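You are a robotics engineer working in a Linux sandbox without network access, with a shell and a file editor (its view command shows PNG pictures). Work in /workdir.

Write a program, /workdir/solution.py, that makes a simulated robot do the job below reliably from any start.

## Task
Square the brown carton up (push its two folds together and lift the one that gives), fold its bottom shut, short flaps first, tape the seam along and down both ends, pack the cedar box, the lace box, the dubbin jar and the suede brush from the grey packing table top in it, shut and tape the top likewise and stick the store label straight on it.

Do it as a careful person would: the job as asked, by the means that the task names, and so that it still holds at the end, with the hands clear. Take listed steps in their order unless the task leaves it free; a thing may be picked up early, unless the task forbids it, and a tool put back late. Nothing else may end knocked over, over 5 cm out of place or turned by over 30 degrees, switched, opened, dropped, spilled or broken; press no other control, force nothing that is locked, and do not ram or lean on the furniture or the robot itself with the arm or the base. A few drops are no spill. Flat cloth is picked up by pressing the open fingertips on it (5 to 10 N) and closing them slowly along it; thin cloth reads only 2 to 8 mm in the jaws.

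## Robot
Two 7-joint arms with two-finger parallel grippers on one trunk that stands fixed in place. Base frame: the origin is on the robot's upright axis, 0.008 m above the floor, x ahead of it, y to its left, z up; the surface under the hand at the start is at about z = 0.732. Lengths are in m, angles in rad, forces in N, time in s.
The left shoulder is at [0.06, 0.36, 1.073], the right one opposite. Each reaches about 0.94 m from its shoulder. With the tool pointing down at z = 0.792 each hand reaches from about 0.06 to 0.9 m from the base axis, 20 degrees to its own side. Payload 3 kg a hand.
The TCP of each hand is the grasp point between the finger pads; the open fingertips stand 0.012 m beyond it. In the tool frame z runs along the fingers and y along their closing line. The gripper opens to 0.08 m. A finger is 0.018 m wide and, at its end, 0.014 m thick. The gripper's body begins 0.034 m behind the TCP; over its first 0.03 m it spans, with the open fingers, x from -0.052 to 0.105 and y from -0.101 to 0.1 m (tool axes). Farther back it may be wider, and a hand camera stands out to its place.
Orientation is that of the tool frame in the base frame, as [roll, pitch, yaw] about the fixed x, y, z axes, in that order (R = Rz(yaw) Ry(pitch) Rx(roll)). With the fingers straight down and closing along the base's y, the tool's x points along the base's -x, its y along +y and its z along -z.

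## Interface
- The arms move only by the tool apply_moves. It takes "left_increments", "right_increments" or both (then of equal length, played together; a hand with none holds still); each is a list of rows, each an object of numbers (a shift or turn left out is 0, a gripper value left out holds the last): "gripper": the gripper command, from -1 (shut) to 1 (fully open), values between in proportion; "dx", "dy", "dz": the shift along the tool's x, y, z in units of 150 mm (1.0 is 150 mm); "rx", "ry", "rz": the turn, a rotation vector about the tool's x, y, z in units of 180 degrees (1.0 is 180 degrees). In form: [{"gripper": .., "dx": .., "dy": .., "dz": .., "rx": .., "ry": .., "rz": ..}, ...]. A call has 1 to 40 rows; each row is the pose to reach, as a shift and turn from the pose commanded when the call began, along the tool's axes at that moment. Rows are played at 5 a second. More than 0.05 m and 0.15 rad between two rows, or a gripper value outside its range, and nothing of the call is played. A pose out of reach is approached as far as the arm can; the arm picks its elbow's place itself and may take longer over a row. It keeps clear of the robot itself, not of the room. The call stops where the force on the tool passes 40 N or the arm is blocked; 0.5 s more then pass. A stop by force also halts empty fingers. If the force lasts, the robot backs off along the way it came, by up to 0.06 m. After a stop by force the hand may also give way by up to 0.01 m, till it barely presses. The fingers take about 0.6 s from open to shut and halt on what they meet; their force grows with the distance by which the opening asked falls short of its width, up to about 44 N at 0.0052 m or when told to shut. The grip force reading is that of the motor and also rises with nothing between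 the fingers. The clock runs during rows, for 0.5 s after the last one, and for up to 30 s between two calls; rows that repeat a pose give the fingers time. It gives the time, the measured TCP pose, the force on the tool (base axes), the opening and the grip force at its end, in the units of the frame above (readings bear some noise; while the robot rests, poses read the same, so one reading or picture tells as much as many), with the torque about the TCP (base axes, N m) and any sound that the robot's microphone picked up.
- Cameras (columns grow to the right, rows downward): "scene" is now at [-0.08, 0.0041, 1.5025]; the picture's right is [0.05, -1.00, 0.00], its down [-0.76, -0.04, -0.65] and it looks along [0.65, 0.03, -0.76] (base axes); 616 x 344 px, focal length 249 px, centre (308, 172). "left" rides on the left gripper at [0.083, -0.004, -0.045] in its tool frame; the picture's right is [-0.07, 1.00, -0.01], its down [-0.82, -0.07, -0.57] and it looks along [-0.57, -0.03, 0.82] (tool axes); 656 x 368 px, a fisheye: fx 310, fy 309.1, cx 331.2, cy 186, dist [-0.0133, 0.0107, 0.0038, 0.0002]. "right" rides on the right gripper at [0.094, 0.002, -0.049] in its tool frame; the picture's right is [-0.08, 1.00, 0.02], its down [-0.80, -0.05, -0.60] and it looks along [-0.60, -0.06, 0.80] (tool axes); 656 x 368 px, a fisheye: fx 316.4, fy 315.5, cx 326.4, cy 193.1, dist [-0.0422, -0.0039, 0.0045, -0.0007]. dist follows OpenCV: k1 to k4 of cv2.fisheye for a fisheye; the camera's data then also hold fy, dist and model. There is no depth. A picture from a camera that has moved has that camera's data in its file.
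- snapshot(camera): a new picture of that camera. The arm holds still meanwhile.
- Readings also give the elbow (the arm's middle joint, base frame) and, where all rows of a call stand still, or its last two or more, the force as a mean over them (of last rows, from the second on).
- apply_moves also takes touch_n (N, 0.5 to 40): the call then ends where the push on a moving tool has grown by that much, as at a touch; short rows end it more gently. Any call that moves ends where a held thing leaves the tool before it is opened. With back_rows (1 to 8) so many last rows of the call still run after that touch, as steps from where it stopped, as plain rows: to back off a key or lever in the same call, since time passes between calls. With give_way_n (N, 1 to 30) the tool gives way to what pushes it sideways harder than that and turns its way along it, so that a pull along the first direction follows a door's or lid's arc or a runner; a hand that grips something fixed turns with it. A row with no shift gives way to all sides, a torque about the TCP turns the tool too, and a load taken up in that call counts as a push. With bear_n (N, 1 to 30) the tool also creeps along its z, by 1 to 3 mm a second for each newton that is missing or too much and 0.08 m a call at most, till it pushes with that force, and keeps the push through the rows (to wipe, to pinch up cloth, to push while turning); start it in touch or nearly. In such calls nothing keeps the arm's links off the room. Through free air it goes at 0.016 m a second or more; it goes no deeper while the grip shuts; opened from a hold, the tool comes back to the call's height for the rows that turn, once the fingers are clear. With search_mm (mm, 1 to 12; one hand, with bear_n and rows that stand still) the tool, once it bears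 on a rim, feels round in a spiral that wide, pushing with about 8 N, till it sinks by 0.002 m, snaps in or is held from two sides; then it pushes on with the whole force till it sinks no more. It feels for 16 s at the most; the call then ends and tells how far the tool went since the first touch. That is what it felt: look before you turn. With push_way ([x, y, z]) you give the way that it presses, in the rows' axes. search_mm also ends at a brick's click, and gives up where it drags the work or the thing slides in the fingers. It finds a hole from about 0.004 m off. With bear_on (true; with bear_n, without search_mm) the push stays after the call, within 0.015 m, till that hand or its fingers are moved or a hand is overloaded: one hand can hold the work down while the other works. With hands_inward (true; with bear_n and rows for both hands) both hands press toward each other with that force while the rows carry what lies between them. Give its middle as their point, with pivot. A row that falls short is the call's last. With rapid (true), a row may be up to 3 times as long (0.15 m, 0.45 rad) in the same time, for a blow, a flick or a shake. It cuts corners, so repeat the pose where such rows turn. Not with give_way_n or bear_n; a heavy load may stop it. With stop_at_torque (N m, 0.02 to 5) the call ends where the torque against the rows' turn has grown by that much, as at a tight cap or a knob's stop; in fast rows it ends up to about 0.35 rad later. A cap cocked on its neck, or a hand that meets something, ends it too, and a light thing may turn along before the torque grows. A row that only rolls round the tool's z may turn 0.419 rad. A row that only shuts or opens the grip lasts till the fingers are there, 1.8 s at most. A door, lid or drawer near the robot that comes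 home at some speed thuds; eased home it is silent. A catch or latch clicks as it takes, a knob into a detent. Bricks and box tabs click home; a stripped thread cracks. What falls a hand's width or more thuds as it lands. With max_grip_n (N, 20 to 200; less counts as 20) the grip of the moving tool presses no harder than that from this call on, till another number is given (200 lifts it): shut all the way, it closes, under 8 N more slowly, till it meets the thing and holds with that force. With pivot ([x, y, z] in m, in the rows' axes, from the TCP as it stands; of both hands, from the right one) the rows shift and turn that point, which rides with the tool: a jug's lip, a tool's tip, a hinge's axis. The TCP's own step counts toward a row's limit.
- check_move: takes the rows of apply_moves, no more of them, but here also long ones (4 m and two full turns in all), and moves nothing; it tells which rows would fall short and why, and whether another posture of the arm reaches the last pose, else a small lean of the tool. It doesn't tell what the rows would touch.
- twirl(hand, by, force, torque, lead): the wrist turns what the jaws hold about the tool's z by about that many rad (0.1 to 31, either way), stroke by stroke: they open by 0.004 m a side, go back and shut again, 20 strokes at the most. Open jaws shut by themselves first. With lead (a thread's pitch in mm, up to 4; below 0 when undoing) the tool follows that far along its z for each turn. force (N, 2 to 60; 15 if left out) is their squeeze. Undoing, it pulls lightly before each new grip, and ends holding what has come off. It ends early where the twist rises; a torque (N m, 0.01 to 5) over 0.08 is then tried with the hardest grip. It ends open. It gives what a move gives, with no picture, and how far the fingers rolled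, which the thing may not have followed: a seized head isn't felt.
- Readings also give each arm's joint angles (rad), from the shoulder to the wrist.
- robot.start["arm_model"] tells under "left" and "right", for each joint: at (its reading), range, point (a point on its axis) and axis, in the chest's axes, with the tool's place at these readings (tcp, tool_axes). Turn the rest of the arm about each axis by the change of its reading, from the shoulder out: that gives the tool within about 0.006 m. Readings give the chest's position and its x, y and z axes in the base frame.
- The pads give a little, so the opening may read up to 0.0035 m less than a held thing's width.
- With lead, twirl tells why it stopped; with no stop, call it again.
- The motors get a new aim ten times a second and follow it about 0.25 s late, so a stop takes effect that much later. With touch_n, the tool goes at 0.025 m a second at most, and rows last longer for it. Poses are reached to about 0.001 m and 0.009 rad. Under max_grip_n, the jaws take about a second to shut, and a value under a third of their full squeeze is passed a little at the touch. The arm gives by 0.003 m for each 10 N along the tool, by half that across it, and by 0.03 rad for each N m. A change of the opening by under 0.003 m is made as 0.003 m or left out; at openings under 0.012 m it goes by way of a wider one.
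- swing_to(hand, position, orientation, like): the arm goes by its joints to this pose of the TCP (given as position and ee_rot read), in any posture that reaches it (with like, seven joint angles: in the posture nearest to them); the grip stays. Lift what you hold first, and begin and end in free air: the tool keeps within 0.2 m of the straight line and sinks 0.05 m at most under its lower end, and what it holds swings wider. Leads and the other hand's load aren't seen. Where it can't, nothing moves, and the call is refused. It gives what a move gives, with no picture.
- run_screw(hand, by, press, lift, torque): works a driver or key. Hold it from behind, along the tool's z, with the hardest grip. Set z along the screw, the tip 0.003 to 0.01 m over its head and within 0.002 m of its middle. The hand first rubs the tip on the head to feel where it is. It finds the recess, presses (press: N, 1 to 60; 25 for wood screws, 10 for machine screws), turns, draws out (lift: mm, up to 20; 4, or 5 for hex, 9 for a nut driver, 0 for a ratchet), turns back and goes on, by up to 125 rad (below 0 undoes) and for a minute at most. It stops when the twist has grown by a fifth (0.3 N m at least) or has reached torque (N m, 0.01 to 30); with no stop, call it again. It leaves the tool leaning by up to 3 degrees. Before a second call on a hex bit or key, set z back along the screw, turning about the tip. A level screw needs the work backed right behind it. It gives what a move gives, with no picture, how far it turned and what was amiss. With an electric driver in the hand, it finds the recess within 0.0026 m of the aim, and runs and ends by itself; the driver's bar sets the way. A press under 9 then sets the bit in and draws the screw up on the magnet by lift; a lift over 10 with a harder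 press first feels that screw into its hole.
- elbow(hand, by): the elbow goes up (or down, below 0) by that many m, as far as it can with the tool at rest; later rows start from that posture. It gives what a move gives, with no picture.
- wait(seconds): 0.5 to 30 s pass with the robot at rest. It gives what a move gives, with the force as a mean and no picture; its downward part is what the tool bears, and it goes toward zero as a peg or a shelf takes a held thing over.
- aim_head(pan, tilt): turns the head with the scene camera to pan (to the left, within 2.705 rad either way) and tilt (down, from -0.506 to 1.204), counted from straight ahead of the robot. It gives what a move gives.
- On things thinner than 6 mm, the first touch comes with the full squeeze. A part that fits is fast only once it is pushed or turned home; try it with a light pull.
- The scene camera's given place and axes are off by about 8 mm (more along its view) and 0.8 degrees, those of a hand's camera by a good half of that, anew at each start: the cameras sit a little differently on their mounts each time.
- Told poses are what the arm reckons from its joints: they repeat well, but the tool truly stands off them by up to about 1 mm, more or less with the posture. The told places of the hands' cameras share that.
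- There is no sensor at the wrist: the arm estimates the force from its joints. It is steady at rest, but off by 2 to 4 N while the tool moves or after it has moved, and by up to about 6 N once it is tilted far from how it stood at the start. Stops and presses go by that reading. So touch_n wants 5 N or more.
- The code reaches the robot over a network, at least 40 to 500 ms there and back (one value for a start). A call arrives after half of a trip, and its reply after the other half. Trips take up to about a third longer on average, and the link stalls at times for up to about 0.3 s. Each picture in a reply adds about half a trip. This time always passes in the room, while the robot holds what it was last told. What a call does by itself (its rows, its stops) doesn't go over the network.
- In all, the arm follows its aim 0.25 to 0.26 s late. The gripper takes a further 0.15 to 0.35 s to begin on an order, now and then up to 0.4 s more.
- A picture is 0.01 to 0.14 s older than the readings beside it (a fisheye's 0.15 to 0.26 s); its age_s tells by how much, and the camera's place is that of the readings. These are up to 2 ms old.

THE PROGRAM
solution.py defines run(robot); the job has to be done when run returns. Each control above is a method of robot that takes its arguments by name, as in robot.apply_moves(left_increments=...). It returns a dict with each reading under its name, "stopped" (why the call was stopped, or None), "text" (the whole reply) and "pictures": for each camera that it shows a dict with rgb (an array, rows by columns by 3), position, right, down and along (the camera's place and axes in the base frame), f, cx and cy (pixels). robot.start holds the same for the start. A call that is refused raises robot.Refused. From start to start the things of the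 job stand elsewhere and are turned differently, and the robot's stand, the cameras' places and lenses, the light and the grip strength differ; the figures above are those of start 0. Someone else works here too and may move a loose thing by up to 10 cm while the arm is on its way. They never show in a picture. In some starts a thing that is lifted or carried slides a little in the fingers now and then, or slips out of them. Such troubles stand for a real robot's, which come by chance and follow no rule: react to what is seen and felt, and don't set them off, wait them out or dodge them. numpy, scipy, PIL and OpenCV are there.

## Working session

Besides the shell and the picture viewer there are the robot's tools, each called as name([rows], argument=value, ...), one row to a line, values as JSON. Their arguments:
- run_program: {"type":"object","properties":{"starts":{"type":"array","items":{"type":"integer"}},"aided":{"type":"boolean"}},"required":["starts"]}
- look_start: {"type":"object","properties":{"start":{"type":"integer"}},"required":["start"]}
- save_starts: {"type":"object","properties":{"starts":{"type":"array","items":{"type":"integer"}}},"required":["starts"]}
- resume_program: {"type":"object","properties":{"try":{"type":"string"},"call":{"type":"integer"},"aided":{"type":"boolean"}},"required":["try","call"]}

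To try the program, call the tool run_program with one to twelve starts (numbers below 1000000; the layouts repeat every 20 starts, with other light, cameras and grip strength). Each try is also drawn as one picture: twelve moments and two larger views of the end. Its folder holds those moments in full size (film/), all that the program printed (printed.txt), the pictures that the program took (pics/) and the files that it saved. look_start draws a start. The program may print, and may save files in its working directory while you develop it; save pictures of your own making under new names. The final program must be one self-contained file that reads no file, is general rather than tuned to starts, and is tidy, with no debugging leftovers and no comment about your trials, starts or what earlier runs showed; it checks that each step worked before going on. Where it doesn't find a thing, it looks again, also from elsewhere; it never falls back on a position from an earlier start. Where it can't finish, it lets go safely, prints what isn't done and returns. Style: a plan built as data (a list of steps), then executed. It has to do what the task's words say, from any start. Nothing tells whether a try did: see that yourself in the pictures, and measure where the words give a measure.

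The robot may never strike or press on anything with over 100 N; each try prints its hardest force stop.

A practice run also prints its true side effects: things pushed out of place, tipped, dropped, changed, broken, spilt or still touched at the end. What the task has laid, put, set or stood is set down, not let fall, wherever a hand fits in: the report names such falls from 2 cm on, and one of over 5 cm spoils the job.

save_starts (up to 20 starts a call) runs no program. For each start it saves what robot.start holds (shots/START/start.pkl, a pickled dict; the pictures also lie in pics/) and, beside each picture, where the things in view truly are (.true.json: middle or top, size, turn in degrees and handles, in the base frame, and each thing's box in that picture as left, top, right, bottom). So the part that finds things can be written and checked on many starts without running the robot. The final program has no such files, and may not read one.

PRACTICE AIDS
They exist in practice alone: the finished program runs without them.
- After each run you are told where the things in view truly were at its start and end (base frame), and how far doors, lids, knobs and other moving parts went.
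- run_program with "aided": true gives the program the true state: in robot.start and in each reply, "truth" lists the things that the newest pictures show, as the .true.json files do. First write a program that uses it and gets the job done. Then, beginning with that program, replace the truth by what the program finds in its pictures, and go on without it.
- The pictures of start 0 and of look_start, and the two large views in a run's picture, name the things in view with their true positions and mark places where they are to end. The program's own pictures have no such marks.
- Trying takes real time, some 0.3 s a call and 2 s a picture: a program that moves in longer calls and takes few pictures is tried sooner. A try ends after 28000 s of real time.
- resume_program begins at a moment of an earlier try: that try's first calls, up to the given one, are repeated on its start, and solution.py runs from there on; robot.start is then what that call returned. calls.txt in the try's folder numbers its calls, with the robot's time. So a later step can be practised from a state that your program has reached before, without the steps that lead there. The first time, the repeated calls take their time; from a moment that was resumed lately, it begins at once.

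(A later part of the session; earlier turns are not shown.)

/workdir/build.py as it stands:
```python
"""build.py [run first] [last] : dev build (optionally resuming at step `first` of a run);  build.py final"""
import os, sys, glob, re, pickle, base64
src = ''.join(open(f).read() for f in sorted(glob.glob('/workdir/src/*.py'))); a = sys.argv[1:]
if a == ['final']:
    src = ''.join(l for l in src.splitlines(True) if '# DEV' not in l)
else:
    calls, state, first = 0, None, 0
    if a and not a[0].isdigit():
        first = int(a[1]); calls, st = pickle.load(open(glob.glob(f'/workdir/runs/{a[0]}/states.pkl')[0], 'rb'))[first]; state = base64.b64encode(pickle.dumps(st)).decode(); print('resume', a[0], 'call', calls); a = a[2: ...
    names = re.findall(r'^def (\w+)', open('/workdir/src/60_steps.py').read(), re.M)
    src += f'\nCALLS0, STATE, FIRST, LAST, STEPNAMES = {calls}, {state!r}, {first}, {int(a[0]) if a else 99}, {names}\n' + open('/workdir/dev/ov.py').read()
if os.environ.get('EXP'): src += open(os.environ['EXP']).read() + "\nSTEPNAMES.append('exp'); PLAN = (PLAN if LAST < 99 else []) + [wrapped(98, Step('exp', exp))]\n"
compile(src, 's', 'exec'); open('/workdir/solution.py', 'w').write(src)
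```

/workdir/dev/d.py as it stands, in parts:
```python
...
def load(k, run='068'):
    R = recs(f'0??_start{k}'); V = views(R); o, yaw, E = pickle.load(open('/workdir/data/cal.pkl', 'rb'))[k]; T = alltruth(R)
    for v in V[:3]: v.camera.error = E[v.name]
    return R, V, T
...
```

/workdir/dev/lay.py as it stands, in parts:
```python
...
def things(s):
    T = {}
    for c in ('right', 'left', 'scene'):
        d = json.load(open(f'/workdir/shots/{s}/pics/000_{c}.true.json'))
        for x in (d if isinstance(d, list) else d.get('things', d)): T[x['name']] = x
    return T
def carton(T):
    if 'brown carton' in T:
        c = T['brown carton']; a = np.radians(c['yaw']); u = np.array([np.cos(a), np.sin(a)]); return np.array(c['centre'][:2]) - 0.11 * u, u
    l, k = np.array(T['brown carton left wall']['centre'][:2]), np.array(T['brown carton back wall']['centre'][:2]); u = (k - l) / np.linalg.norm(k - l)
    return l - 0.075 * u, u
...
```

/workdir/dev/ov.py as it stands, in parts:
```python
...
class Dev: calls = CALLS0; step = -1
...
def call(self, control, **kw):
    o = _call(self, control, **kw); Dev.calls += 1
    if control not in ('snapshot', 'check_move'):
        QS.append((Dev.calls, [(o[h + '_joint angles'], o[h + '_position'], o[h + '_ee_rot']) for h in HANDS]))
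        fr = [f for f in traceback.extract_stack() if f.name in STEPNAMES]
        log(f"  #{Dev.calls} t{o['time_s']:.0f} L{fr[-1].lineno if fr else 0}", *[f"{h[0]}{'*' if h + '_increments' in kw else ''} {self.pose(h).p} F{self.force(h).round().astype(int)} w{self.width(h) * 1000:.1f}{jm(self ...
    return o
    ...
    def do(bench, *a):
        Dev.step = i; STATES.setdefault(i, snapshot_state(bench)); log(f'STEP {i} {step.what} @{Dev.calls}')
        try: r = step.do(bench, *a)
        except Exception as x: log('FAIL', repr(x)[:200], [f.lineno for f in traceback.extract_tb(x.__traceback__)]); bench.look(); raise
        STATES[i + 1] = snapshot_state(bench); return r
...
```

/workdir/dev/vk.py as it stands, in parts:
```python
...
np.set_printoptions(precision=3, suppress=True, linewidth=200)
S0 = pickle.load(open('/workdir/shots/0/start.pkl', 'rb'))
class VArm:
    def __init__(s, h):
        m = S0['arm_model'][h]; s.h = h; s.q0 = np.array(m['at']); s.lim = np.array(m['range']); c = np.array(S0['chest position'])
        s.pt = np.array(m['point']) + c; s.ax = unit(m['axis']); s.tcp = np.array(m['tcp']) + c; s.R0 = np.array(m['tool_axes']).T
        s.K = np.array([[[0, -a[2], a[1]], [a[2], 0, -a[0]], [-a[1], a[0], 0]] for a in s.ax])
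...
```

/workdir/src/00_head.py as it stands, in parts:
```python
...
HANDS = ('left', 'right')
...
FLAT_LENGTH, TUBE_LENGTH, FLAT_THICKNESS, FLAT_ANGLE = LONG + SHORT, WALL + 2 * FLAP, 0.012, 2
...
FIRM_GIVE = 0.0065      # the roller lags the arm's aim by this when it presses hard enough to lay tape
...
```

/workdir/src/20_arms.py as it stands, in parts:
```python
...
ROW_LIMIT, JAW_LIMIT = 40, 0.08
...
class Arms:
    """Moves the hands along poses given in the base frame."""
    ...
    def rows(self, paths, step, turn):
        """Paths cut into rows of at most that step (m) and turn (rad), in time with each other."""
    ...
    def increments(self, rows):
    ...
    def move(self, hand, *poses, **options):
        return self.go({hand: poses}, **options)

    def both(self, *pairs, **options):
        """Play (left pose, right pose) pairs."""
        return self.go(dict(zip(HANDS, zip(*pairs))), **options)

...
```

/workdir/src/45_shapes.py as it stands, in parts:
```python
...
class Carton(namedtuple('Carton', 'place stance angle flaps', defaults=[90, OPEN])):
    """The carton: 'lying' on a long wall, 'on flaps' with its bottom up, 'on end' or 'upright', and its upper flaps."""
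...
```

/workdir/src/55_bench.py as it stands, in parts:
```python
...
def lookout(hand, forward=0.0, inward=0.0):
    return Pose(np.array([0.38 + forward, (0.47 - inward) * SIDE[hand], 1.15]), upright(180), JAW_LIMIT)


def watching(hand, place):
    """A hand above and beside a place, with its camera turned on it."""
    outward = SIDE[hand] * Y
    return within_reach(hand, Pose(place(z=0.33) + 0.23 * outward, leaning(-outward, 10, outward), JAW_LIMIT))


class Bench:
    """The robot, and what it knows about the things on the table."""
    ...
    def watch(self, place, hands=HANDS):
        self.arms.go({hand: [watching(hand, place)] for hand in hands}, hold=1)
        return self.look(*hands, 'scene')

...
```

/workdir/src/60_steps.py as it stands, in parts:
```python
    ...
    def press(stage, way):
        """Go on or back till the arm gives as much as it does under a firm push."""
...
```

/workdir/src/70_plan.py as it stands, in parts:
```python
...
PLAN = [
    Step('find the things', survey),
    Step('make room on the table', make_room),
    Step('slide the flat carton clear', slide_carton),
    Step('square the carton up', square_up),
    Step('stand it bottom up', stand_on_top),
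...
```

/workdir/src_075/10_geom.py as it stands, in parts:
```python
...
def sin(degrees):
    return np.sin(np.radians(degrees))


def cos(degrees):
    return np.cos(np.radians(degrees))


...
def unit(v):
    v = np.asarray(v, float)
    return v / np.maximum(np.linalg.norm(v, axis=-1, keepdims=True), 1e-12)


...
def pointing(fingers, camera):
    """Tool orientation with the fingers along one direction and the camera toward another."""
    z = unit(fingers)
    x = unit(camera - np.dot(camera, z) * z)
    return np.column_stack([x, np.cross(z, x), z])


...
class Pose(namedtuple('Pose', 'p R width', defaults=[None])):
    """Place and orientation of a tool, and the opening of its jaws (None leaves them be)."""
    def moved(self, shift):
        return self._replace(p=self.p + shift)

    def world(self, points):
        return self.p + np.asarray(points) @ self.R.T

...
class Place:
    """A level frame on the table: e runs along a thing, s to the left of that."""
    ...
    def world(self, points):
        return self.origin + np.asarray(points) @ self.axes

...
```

```bash
cd /workdir
cat > dev/x5.py <<'E'

def exp(bench):
    arms = bench.arms; place = Place((0.55, 0.08, 0.735), 0)
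    arms.both([watching(h, place) for h in HANDS])
    def show(tag, o):
        print(tag, 't', o['time_s'], *[(np.degrees(o[h + '_joint angles']).round().astype(int), np.round(o[h + '_position'], 4)) for h in HANDS], o['stopped'])
    show('start', arms.readings)
    for hand, like in (('right', [60, 0, -40, 125, 0, 55, -70]), ('right', [-20, 0, 45, 125, 0, 55, -70]), ('right', [25, 0, 0, 125, 0, 55, -70]), ('right', [25, 0, 0, 125, 0, 55, -70]), ('left', [-100, 30, 100, 125, 0, 55, -100]), ('left', [0, 0, 0, 125, 0, 55, -100])):
        a = arms.aim[hand]
        try:
            o = arms.call('swing_to', hand=hand, position=a.p.tolist(), orientation=Rotation.from_matrix(a.R).as_euler('xyz').tolist(), like=np.radians(like).tolist())
            show(str(like), o)
        except arms.robot.Refused as x: print('refused', x)
    print(o['text'][:500])
    o = arms.call('check_move', **arms.increments(arms.rows({'right': [arms.aim['right'].moved(0.1 * X)]}, 0.04, 0.14)))
    print([k for k in o], o['text'][:600])
E
EXP=dev/x5.py python3 build.py
```

```text
(no output)
```

run_program(starts=[0], aided=true)

```text
start 0: the program ran to its end; ended at 19 s after 8 calls; force stops 0; side effects: none; picture: runs/080_start0/film.png
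truly, at the start (base frame, m): brown carton middle [0.487, 0.106, 0.734], turned -2.0 degrees; cedar box middle [0.541, 0.416, 0.75], turned -110.0 degrees; brown carton inside top [0.485, 0.061, 0.81], turned -2.0 degrees; lace box middle [0.725, 0.322, 0.745], turned -136.0 degrees; dubbin jar middle [0.53, 0.291, 0.754], turned -115.0 degrees; suede brush middle [0.418, 0.425, 0.748], turned 98.0 degrees; store label middle [0.503, -0.375, 0.807], turned -97.0 degrees; brown carton left top flap middle [0.455, 0.192, 0.74], turned to 0.0 degrees (shut 90.0, open 0.0); brown carton front top flap middle [0.49, 0.194, 0.734], turned to 0.0 degrees (shut 90.0, open 0.0); brown carton left bottom flap middle [0.448, 0.022, 0.74], turned to 0.0 degrees (shut 90.0, open 0.0); brown carton front bottom flap middle [0.483, 0.017, 0.734], turned to 0.0 degrees (shut 90.0, open 0.0); brown carton back top flap middle [0.64, 0.188, 0.743], turned to 0.0 degrees (shut 90.0, open 0.0); brown carton left wall middle [0.452, 0.107, 0.74], turned to 2.0 degrees (shut 90.0, open 0.0); brown carton back bottom flap middle [0.633, 0.01, 0.743], turned to 0.0 degrees (shut 90.0, open 0.0); red tape gun middle [0.563, -0.223, 0.761], turned -9.0 degrees; brown carton back wall middle [0.636, 0.099, 0.743], turned to 178.0 degrees (shut 90.0, open 0.0)
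truly, at the end (base frame, m): brown carton middle [0.487, 0.106, 0.734], turned -2.0 degrees; cedar box middle [0.541, 0.416, 0.75], turned -110.0 degrees; brown carton inside top [0.485, 0.061, 0.81], turned -2.0 degrees; lace box middle [0.725, 0.322, 0.745], turned -136.0 degrees; dubbin jar middle [0.53, 0.291, 0.754], turned -115.0 degrees; suede brush middle [0.418, 0.425, 0.748], turned 98.0 degrees; store label middle [0.503, -0.375, 0.807], turned -97.0 degrees; red tape gun middle [0.563, -0.223, 0.761], turned -9.0 degrees; brown carton front top flap middle [0.49, 0.194, 0.734], turned to 0.0 degrees (shut 90.0, open 0.0); brown carton back top flap middle [0.64, 0.188, 0.743], turned to 0.0 degrees (shut 90.0, open 0.0); brown carton left top flap middle [0.455, 0.192, 0.74], turned to 0.0 degrees (shut 90.0, open 0.0); brown carton back bottom flap middle [0.633, 0.01, 0.743], turned to 0.0 degrees (shut 90.0, open 0.0); label feeder middle [0.54, -0.38, 0.769], turned -97.0 degrees; brown carton front bottom flap middle [0.483, 0.017, 0.734], turned to 0.0 degrees (shut 90.0, open 0.0); brown carton left bottom flap middle [0.448, 0.022, 0.74], turned to 0.0 degrees (shut 90.0, open 0.0); brown carton back wall middle [0.636, 0.099, 0.743], turned to 178.0 degrees (shut 90.0, open 0.0)
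truly, parts that move: brown carton left top flap turns from 90 (shut) to 0 (open) degrees: 0 at the start, 0 to 0 on the way, 0 at the end; brown carton front top flap turns from 90 (shut) to 0 (open) degrees: 0 at the start, 0 to 0 on the way, 0 at the end; brown carton left bottom flap turns from 90 (shut) to 0 (open) degrees: 0 at the start, 0 to 0 on the way, 0 at the end; brown carton front bottom flap turns from 90 (shut) to 0 (open) degrees: 0 at the start, 0 to 0 on the way, 0 at the end; brown carton back top flap turns from 90 (shut) to 0 (open) degrees: 0 at the start, 0 to 0 on the way, 0 at the end; brown carton left wall turns from 90 (shut) to 0 (open) degrees: 2 at the start, 2 to 2 on the way, 2 at the end; brown carton back bottom flap turns from 90 (shut) to 0 (open) degrees: 0 at the start, 0 to 0 on the way, 0 at the end; brown carton back wall turns from 90 (shut) to 0 (open) degrees: 178 at the start, 178 to 178 on the way, 178 at the end
start t 3.2 (array([ 13,  -9, -10, 130,  10,  59, -92]), array([0.55 , 0.31 , 1.066])) (array([ 24,  -4,  -3, 125,  11,  56, -76]), array([ 0.55 , -0.15 ,  1.066])) None
[60, 0, -40, 125, 0, 55, -70] t 4.8 (array([ 13,  -9, -10, 131,  10,  58, -92]), array([0.55 , 0.31 , 1.065])) (array([ 57,  -5, -36, 125,   8,  55, -73]), array([ 0.55 , -0.15 ,  1.065])) None
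[-20, 0, 45, 125, 0, 55, -70] t 7.5 (array([ 13,  -9, -10, 131,  10,  58, -92]), array([0.55 , 0.31 , 1.065])) (array([ -5,  -4,  25, 125,  13,  56, -77]), array([ 0.55 , -0.15 ,  1.065])) None
[25, 0, 0, 125, 0, 55, -70] t 9.3 (array([ 13,  -9, -10, 131,  10,  58, -92]), array([0.55 , 0.31 , 1.065])) (array([ 21,  -4,   0, 125,  11,  56, -76]), array([ 0.55 , -0.15 ,  1.065])) None
[25, 0, 0, 125, 0, 55, -70] t 10.3 (array([ 13,  -9, -10, 131,  10,  58, -92]), array([0.55 , 0.31 , 1.065])) (array([ 21,  -4,   0, 125,  11,  56, -76]), array([ 0.55 , -0.15 ,  1.065])) None
[-100, 30, 100, 125, 0, 55, -100] t 14.6 (array([-110,   21,  117,  130,  -11,   59,  -76]), array([0.55 , 0.31 , 1.065])) (array([ 21,  -4,   0, 125,  11,  56, -76]), array([ 0.55 , -0.15 ,  1.065])) None
[0, 0, 0, 125, 0, 55, -100] t 19.3 (array([  9,  -9,  -6, 130,  10,  59, -92]), array([0.55 , 0.31 , 1.065])) (array([ 21,  -4,   0, 125,  11,  56, -76]), array([ 0.55 , -0.15 ,  1.065])) None
time_s: 19.3
left_position: [0.5501, 0.3099, 1.0654]
left_ee_rot: [-3.14, 0.171, 1.573]
left_ft_force: [1.9, 1.6, -0.7]
left_moment: [-0.08, 0.26, -0.14]
left_gripper_width: 0.0801
left_grasp_force: 0.1
left_joint angles: [0.164, -0.159, -0.112, 2.272, 0.18, 1.028, -1.609]
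left_elbow: [0.0919, 0.364, 1.3979]
right_position: [0.5498, -0.15, 1.065]
right_ee_rot: [3.14, 0.174, -1.569]
right_ft_force: [1.1, 0.5, -1.1]
right_moment: [-0.05, -0.14, 0.01]
right_gripper_width: 0.0801
right_grasp_force: 
['stopped', 'text', 'every row is in reach', 'truth', 'pictures'] every row is in reach
The carton is packed, taped and labelled.
```

```bash
cd /workdir && cat dev/p1.py | head -40; ls data; which gcc cc clang g++; python3 -c "import numba" 
```

```text
exec(open('/workdir/dev/d.py').read())
import time
Wd = pickle.load(open('/workdir/data/world.pkl', 'rb')); ims = []
def px(P): P = np.asarray(P).reshape(-1, 3); return np.c_[(0.85 - P[:, 1]) * 300, (1.1 - P[:, 0]) * 300].astype(np.int32)
def poly(im, solids, col):
    for s in solids: cv2.polylines(im, [cv2.convexHull(px(s))], True, col, 1)
for k in map(int, sys.argv[1:]):
    T = {n: Place(v[:3], v[3]) for n, v in Wd[k].items()}; t0 = time.time(); T0 = dict(T)
    w = choose_work_place(T); t1 = time.time(); f = choose_squaring_place(T, w); t2 = time.time(); room = room_needed(T, f, w); log = []
    for it in range(8):
        todo = [n for n in GOODS if not can_stay(T, n, room, w)]
        if not todo: break
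        r = next(((n, m, r) for m in (0.012, 0.004) for n in todo for r in [choose_parking(T, n, room, w, m)] if r), None)
        if r is None: log.append('STUCK ' + str(todo)); break
        log.append(f'{r[0][:4]} {r[1]} {T[r[0]].distance(r[2][0]):.2f} {r[2][1]}'); T[r[0]] = r[2][0]
    fx = solids_of(T, FIXTURES)
    print(k, 'work', w.values[[0, 1, 3]], 'cl %.3f sl %.3f' % (clearance(w.world(working_needs()[1]), fx), slack_at(w, working_needs()[0])), 'F', f.values[[0, 1, 3]].round(2), 'cl %.3f' % clearance(f.world(squaring_needs()[1]), fx), log, 't %.1f %.1f %.1f' % (t1 - t0, t2 - t1, time.time() - t2))
    im = np.full((280, 480, 3), 255, np.uint8); zt = w.origin[2]
    for p, z in zip(px(room), room[:, 2] - zt):
        if z < 0.08: cv2.circle(im, tuple(map(int, p)), 2, (255, 200, 200) if z < 0.05 else (225, 225, 225), -1)
    poly(im, T['table'].put([block(0.7, 1.2, 0.01, 0.35)]), (0, 0, 0)); poly(im, fx, (0, 0, 0)); poly(im, solids_of(T0, GOODS), (0, 0, 255)); poly(im, solids_of(T, GOODS), (0, 160, 0))
    sh = [block(.37, .253, .01)]; poly(im, T['flat carton'].put(sh), (200, 120, 0)); poly(im, f.put(sh), (255, 0, 255)); poly(im, w.put([block(.22, .15, .1)]), (255, 0, 0)); cv2.putText(im, str(k), (5, 15), 0, 0.5, (0, 0, 0)); ims.append(im)
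save(ims, cols=4)
060
061
066_start22.pkl
066_start27.pkl
068_start100.pkl
068_start101.pkl
068_start102.pkl
068_start103.pkl
068_start104.pkl
068_start105.pkl
068_start106.pkl
068_start107.pkl
068_start108.pkl
068_start109.pkl
069_start104.pkl
070_start104.pkl
071_start104.pkl
072_start104.pkl
073_start104.pkl
074_start104.pkl
075_start110.pkl
075_start111.pkl
075_start112.pkl
075_start113.pkl
075_start114.pkl
075_start115.pkl
075_start116.pkl
075_start117.pkl
075_start118.pkl
075_start119.pkl
076_start113.pkl
077_start113.pkl
078_start113.pkl
cal.pkl
world.pklwhich: no gcc in (/usr/local/sbin:/usr/local/bin:/usr/sbin:/usr/bin:/sbin:/bin)
which: no cc in (/usr/local/sbin:/usr/local/bin:/usr/sbin:/usr/bin:/sbin:/bin)
which: no clang in (/usr/local/sbin:/usr/local/bin:/usr/sbin:/usr/bin:/sbin:/bin)
which: no g++ in (/usr/local/sbin:/usr/local/bin:/usr/sbin:/usr/bin:/sbin:/bin)
Traceback (most recent call last):
  File "<string>", line 1, in <module>
    import numba
ModuleNotFoundError: No module named 'numba'
```

```bash
cd /workdir && cat > dev/w2.py <<'E'
"""collect the things of all 20 layouts -> data/world20.pkl"""
exec(open('/workdir/dev/d.py').read())
Wd = pickle.load(open('/workdir/data/world.pkl', 'rb')); W = {k % 20: {n: list(v) for n, v in Wd[k].items()} for k in Wd}
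for k in range(110, 120):
    S = pickle.load(open(f'/workdir/runs/{"079" if k == 119 else "075"}_start{k}/states.pkl', 'rb'))[1][1][1]
    W[k % 20] = {n: v[1] for n, v in S['things'][1].items()}
    if k == 119: W[19]['flat carton'] = S['carton'][1][0][1]
pickle.dump(W, open('/workdir/data/world20.pkl', 'wb'))
for k in sorted(W): print(k, len(W[k]), np.round(W[k]['flat carton'], 2), np.round(W[k]['table'], 2), np.round(W[k]['dubbin jar'], 2))
E
python3 dev/w2.py
```

```text
0 11 [ 0.56  0.1   0.73 -2.49] [ 0.33  0.06  0.73 -4.12] [0.53 0.29 0.73 4.79]
1 11 [  0.54   0.1    0.73 -74.01] [0.41 0.09 0.73 3.76] [0.74 0.26 0.73 3.19]
2 11 [   0.44   -0.02    0.75 -123.09] [  0.24  -0.05   0.75 -10.04] [  0.37   0.35   0.75 -11.02]
3 11 [   0.57    0.26    0.74 -173.14] [ 0.39  0.12  0.74 12.3 ] [0.56 0.67 0.75 6.87]
4 11 [  0.54  -0.02   0.74 -94.64] [ 0.36 -0.    0.74 -3.47] [ 0.48  0.3   0.74 -8.7 ]
5 11 [  0.53  -0.13   0.75 -99.61] [  0.32  -0.1    0.75 -10.04] [  0.72  -0.1    0.75 -14.5 ]
6 11 [  0.59   0.12   0.74 -56.91] [0.42 0.07 0.74 5.07] [ 0.55  0.5   0.74 -0.46]
7 11 [   0.6     0.      0.74 -108.24] [ 0.42 -0.02  0.74  1.13] [ 0.53  0.33  0.74 -4.54]
8 11 [  0.62   0.06   0.74 -73.63] [ 0.38  0.07  0.74 -0.84] [ 0.43  0.36  0.74 -0.03]
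9 11 [  0.41  -0.03   0.73 -78.45] [ 0.26 -0.1   0.73  0.48] [ 0.6  -0.05  0.73 -5.47]
10 11 [  0.69  -0.08   0.74 -79.69] [ 0.44 -0.08  0.74  2.45] [ 0.61  0.17  0.74 15.54]
11 11 [  0.44   0.07   0.74 -97.91] [ 0.29  0.06  0.74 -0.18] [ 0.47  0.33  0.74 11.87]
12 11 [  0.71   0.06   0.74 -94.68] [ 0.48 -0.02  0.74 12.96] [ 0.52  0.33  0.74 -3.54]
13 11 [  0.47   0.05   0.74 -69.25] [0.29 0.06 0.74 7.7 ] [ 0.51  0.46  0.74 -1.18]
14 11 [  0.69  -0.07   0.74 -75.97] [ 0.34 -0.1   0.74 -2.15] [ 0.42  0.1   0.74 -6.95]
15 11 [  0.64  -0.02   0.74 -52.16] [ 0.36  0.04  0.74 -9.38] [  0.65   0.27   0.74 -14.1 ]
16 11 [  0.59   0.03   0.75 -80.88] [ 0.38 -0.01  0.75 11.64] [0.39 0.53 0.75 6.12]
17 11 [  0.52   0.08   0.74 -59.32] [ 0.29  0.05  0.74 10.33] [0.38 0.34 0.74 0.44]
18 11 [  0.63   0.29   0.73 -67.18] [ 0.38  0.2   0.73 12.96] [ 0.42  0.53  0.73 17.03]
19 11 [   0.47   -0.12    0.73 -128.12] [  0.3   -0.04   0.73 -13.98] [  0.72   0.31   0.73 -31.8 ]
```

```bash
cd /workdir && cat > dev/em.py <<'E'
"""kinematic emulator: runs the real steps against a fake robot with ideal perception"""
import glob, pickle, sys, traceback, copy, math, os
SRC = ''.join(l for f in sorted(glob.glob('/workdir/src/*.py')) for l in open(f) if '# DEV' not in l); LINES = SRC.split('\n')
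exec(compile(SRC, 'src', 'exec'))
np.set_printoptions(precision=3, suppress=True, linewidth=220)
S0 = pickle.load(open('/workdir/shots/0/start.pkl', 'rb')); W20 = pickle.load(open('/workdir/data/world20.pkl', 'rb'))
STEPNAMES = re.findall(r'^def (\w+)', open('/workdir/src/60_steps.py').read(), re.M)
def cross(a, b): return a[:, [1, 2, 0]] * b[:, [2, 0, 1]] - a[:, [2, 0, 1]] * b[:, [1, 2, 0]]
I3, I6 = np.eye(3), np.eye(6)
class Arm:
    def __init__(s, h):
        m = S0['arm_model'][h]; s.h = h; s.q0 = np.array(m['at']); s.lim = np.array(m['range']); c = np.array(S0['chest position'])
        s.pt = np.array(m['point']) + c; s.ax = unit(m['axis']); s.tcp = np.array(m['tcp']) + c; s.R0 = np.array(m['tool_axes']).T
        s.K = np.array([[[0, -a[2], a[1]], [a[2], 0, -a[0]], [-a[1], a[0], 0]] for a in s.ax]); s.K2 = s.K @ s.K; s.d = np.diff(np.vstack([s.pt, s.tcp]), axis=0)
    def fk(s, q):
        d = (q - s.q0)[:, None, None]; M = I3 + np.sin(d) * s.K + (1 - np.cos(d)) * s.K2
        for i in range(1, 7): M[i] = M[i - 1] @ M[i]
        P = np.vstack([s.pt[0], s.pt[0] + np.cumsum((M @ s.d[..., None])[..., 0], 0)])
        return P[7], M[6] @ s.R0, P[:7], (M @ s.ax[..., None])[..., 0]
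    def ik(s, p, R, q, it=4, like=None):
        for k in range(it + 1):
            pp, RR, P, A = s.fk(q); D = R @ RR.T
            e = np.array([*(p - pp), 0.1 * (D[2, 1] - D[1, 2]), 0.1 * (D[0, 2] - D[2, 0]), 0.1 * (D[1, 0] - D[0, 1])]); err = math.sqrt(e @ e)
            if k == it or (err < 3e-4 and like is None): break
            J = np.vstack([cross(A, pp - P).T, 0.2 * A.T]); w = np.ones(7)
            for _ in range(3):
                Jw = J * w; G = Jw.T @ np.linalg.inv(Jw @ J.T + 2e-5 * I6); dq = G @ e
                if like is not None and k < it - 3: g = 0.5 * (like - q); dq = dq + g - G @ (J @ g)
                hit = ((q + dq < s.lim[:, 0]) & (dq < 0) | (q + dq > s.lim[:, 1]) & (dq > 0)) & (w == 1)
                if not hit.any(): break
                w[hit] = 1e-3
            q = np.clip(q + dq * min(1, 0.3 / (np.abs(dq).max() + 1e-9)), s.lim[:, 0], s.lim[:, 1])
        return q, err, P
ARM = {h: Arm(h) for h in HANDS}
class Fake:
    class Refused(Exception): pass
    def __init__(s):
        s.q = {h: ARM[h].q0.copy() for h in HANDS}; s.aim = {h: ARM[h].fk(s.q[h])[:2] for h in HANDS}; s.w = dict.fromkeys(HANDS, 0.08); s.rows = []; s.P = {h: ARM[h].fk(s.q[h])[2] for h in HANDS}; s.step = 0
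    @property
    def start(s):
        o = dict(stopped=None, text='', arm_model=S0['arm_model'])
        for h in HANDS: o.update({h + '_position': s.aim[h][0], h + '_ee_rot': Rotation.from_matrix(s.aim[h][1]).as_euler('xyz'), h + '_gripper_width': s.w[h], h + '_ft_force': np.zeros(3), h + '_joint angles': s.q[h], h + '_elbow': s.P[h][3]})
        return o
    def line(s):
        f = sys._getframe()
        while f and not (f.f_code.co_name in STEPNAMES or f.f_code.co_name == 'exp'): f = f.f_back
        return f.f_lineno if f else 0
    def note(s, line, err, kind='row'): s.rows.append(dict(step=s.step, line=line, kind=kind, q=dict(s.q), aim=dict(s.aim), P=dict(s.P), w=dict(s.w), err=err))
    def apply_moves(s, **kw):
        hands = [h for h in HANDS if h + '_increments' in kw]; start = dict(s.aim); line = s.line()
        for rows in zip(*[kw[h + '_increments'] for h in hands]):
            err = dict.fromkeys(HANDS, 0)
            for h, r in zip(hands, rows):
                p0, R0 = start[h]; p = p0 + R0 @ [r['dx'], r['dy'], r['dz']] * 0.15; R = R0 @ cv2.Rodrigues(np.pi * np.array([r['rx'], r['ry'], r['rz']]))[0]
                if abs(s.q[h][5]) < 0.35:
                    for t in (0.33, 0.67): s.q[h] = ARM[h].ik(s.aim[h][0] * (1 - t) + t * p, s.aim[h][1] * (1 - t) + t * R, s.q[h], 2)[0]
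                s.q[h], err[h], s.P[h] = ARM[h].ik(p, R, s.q[h], 6); s.aim[h] = (p, R)
                if 'gripper' in r: s.w[h] = (r['gripper'] + 1) * 0.04
            s.note(line, err)
        return s.start
    def swing_to(s, hand, position, orientation, like):
        p, R = np.array(position), Rotation.from_euler('xyz', orientation).as_matrix(); like = np.array(like)
        s.q[hand], e, s.P[hand] = ARM[hand].ik(p, R, like.copy(), 25, like); s.aim[hand] = (p, R); s.note(s.line(), {**dict.fromkeys(HANDS, 0), hand: e}, 'swing'); return s.start
def _shut(self, hand, force=200):
    w = sys._getframe(1).f_locals.get('widths', (0.002, 0.004)); self.robot.w[hand] = np.mean(w); return np.mean(w)
def _see(self, *guesses, hands=HANDS):
    c = self.carton._replace(**(guesses or [{}])[0]); self.watch(c.place, hands); self.carton = c._replace(place=NOISE(c)); return self.carton
def NOISE(c): return c.place
def _see_label(bench, spot):
    bench.arms.move('left', Pose(spot(-0.04, 0, 0.14), pointing(-Z, -spot.e), JAW_LIMIT), hold=1); return spot
Arms.shut, Arms.check_hold, Bench.look, Bench.see_carton, see_label = _shut, lambda *a: None, lambda *a: [], _see, _see_label
Bench.find = lambda self, name, *a, **k: self.things[name]
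expect = lambda *a: None; FIRM_GIVE = 0
def world(k):
    T = {n: Place(v[:3], v[3]) for n, v in W20[k].items()}; b = Bench(Fake()); b.carton = Carton(T.pop('flat carton'), 'lying', FLAT_ANGLE); b.things = T; b.bites = iter([0] * 9)
    b.arms.both([lookout(h) for h in HANDS]); return b
def play(b, steps):
    for i in steps: b.arms.robot.step = i; PLAN[i].do(b, *PLAN[i].arguments)
    return b
def margins(rows, h):
    Q = np.array([r['q'][h] for r in rows]); return np.degrees(np.minimum(Q - ARM[h].lim[:, 0], ARM[h].lim[:, 1] - Q))
def report(rows, thr=8):
    out = []
    for (step, line), g in itertools.groupby(rows, lambda r: (r['step'], r['line'])):
        g = list(g)
        for h in HANDS:
            M = margins(g, h); e = max(r['err'][h] for r in g); M[:, 3] = np.minimum(M[:, 3] * 2, np.degrees([r['q'][h][3] for r in g]) - 22)
            if (M.min() < thr or e > 0.002) and np.ptp(M, axis=0).max() > 0.5: out.append(f"s{step}L{line}{h[0]}:J{M.min(0).argmin() + 1}={M.min():.0f}" + (f'!{e * 1000:.0f}' if e > 0.002 else ''))
    return ' '.join(out)
def show(rows):
    for (step, line), g in itertools.groupby(rows, lambda r: (r['step'], r['line'])):
        r = list(g)[-1]; print(step, line, *[f"{r['aim'][h][0].round(2)} {np.degrees(r['q'][h]).round().astype(int)}" for h in HANDS], LINES[line - 1].strip()[:40])
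E
cat > dev/m1.py <<'E'
exec(open('/workdir/dev/em.py').read())
import time; t=time.time()
b=play(world(18),range(1,9)); print(time.time()-t, b.work.values); R=b.arms.robot.rows; show([r for r in R if r['step'] in (3,4,7)]); print(report(R))
E
python3 dev/m1.py
```

```text
2.6522464752197266 [ 0.51   0.29   0.732 -3.   ]
3 1359 [0.51 0.53 1.06] [ -29   -8    5  129   11   64 -119] [0.51 0.07 1.06] [ 59  10 -18 109  13  55 -55] carton = bench.see_carton({'angle': FLAT
3 1363 [0.55 0.5  0.78] [ -25   27    8  132    7   24 -124] [0.47 0.1  0.78] [ 56  37  -7 117  32  19 -58] arms.both(prising(flat, start, -0.03, 0.
3 1364 [0.55 0.5  0.75] [ -25   31    7  131    6   22 -125] [0.47 0.1  0.76] [ 55  40  -5 115  33  17 -60] arms.both(prising(flat, start, -0.02, 0.
3 1365 [0.54 0.49 0.75] [ -24   31    8  132    7   20 -123] [0.48 0.11 0.75] [ 56  42  -6 112  32  18 -58] arms.both(prising(flat, start, -0.014, 0
3 1367 [0.54 0.49 0.75] [ -24   31    8  132    7   20 -124] [0.48 0.13 0.82] [ 60  35 -10 112  28  25 -53] arms.both(*[prising(flat, *stage, 0, bit
3 1371 [0.53 0.44 0.9 ] [ -40   17   20  126   32   63 -141] [0.5  0.24 0.9 ] [ 63  39 -12  92  24  37 -43] arms.both(prising(flat, max(start, 45), 
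3 1372 [0.44 0.38 0.93] [ -33  -18   26  162   69   39 -118] [0.58 0.19 0.94] [ 45  46  -3  70  21  64 -93] arms.both(*[overbending(flat.toward(end,
3 1373 [0.41 0.42 0.75] [ -30   22   22  151   95   11 -157] [0.59 0.19 0.89] [ 47  50  -5  70  18  60 -92] arms.both(*[overbending(end, *stage) for
3 1374 [0.4  0.44 0.76] [ -31   18   21  154   90   12 -154] [0.62 0.14 0.9 ] [ 43  48  -6  72  19  61 -97] arms.both([arms.aim[hand].moved(0.01 * Z
3 1375 [0.4  0.44 1.02] [-37 -37  17 161  38  55 -98] [0.62 0.14 1.02] [ 43  42  -7  65  17  74 -94] bench.rise(*HANDS)
3 1376 [0.51 0.52 1.06] [ -41  -10   17  130   13   64 -120] [0.51 0.06 1.06] [ 54   9 -14 111  12  55 -55] carton = bench.see_carton({'angle': 54, 
4 1385 [0.51 0.52 1.06] [ -41  -10   17  130   13   64 -120] [0.51 0.06 1.06] [ 54   9 -14 111  12  55 -55] carton = bench.see_carton({}, standing)
4 1389 [0.51 0.52 1.06] [ -41  -10   17  130   13   64 -120] [0.39 0.2  0.86] [  89   38  -20  124 -142   67   88] arms.move('right', upending(tube, height
4 1391 [0.51 0.52 1.06] [ -41  -10   17  130   13   64 -120] [0.42 0.23 0.86] [  85   42  -21  115 -144   63   88] arms.move('right', pinch, step=0.012)
4 1393 [0.51 0.52 1.06] [ -41  -10   17  130   13   64 -120] [0.57 0.29 0.98] [ 51  64   2  32  -2  80 -35] arms.move('right', *[upending(tube.towar
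4 1394 [0.51 0.52 1.06] [ -41  -10   17  130   13   64 -120] [0.57 0.29 0.97] [ 52  68   0  27   0  82 -35] arms.move('right', upending(stand, heigh
4 1395 [0.51 0.52 1.06] [ -41  -10   17  130   13   64 -120] [0.57 0.29 0.97] [ 52  77   0  10   0  90 -35] arms.release('right', 0.04)
4 1396 [0.51 0.52 1.06] [ -41  -10   17  130   13   64 -120] [0.57 0.29 1.04] [ 52  63   0  27   0  87 -35] arms.shift('right', 0.07 * Z)
4 1397 [0.51 0.52 1.06] [ -41  -10   17  130   13   64 -120] [0.51 0.06 1.06] [ 40   9   1 111   9  54 -54] expect(bench.see_carton(standing, {}).st
7 1442 [0.51 0.52 1.06] [ -41  -10   18  130   13   64 -120] [0.51 0.06 1.06] [ 33   9   9 111   8  54 -53] arms, carton = bench.arms, bench.see_car
7 1449 [0.51 0.33 0.97] [-33  -9  37 144   8  44 -95] [0.53 0.19 1.01] [ 33  25  16 103  29  31 -64] arms.both((holding_short_flaps(rim, 0.12
7 1451 [0.51 0.33 0.91] [-34   0  38 146   0  34 -89] [0.53 0.19 1.01] [ 33  25  16 103  29  31 -64] arms.move('left', holding_short_flaps(ri
7 1452 [0.51 0.33 0.91] [-34   0  38 146   0  34 -89] [0.54 0.25 0.96] [ 39  37  14  91  25  29 -58] arms.move('right', *[on_flap_at('right',
7 1453 [0.52 0.41 1.04] [ -36  -15   29  138    9   56 -106] [0.54 0.25 0.96] [ 39  37  14  91  25  29 -58] arms.move('left', holding_short_flaps(ri
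7 1454 [0.52 0.41 1.04] [ -36  -15   29  138    9   56 -106] [0.54 0.26 0.92] [ 50  47   1  73   9  50 -41] arms.move('right', *[on_flap_at('right',
7 1455 [0.52 0.41 1.04] [ -36  -15   29  138    9   56 -106] [0.54 0.26 0.92] [ 50  47   1  73   9  50 -41] arms.bear('right', 14)
7 1456 [0.52 0.39 1.01] [ -35   -5   19  135   36   67 -128] [0.54 0.26 0.92] [ 50  47   1  73   9  50 -41] arms.move('left', on_flap_at('left', ang
7 1457 [0.51 0.32 0.92] [ -29    2   25  142   43   50 -130] [0.54 0.26 0.92] [ 50  47   1  73   9  50 -41] arms.move('left', *[on_flap_at('left', a
7 1458 [0.51 0.36 0.99] [ -33   -5   22  138   39   62 -127] [0.54 0.22 0.99] [ 36  30  15  97  27  30 -61] arms.both(*[[on_flap_at(hand, angle) for
7 1459 [0.51 0.38 1.03] [ -34   -7   20  135   37   68 -126] [0.54 0.2  1.03] [ 34  25  15 100  27  33 -61] arms.both([on_flap_at(hand, 0, 0.03) for
7 1461 [0.51 0.52 1.06] [ -41  -10   17  130   13   64 -120] [0.51 0.06 1.06] [ 35   9   6 111   8  54 -53] expect(min(bench.see_carton({'flaps': HA
s1L1293l:J7=3 s1L1295l:J7=0 s1L1335l:J7=1 s1L1314l:J7=0 s1L1315l:J7=0 s1L1317l:J7=2 s4L1393r:J4=10!18 s4L1394r:J4=5!18 s4L1396r:J4=5!27 s8L1521r:J5=6 s8L1522r:J5=7 s8L1524r:J5=6
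```

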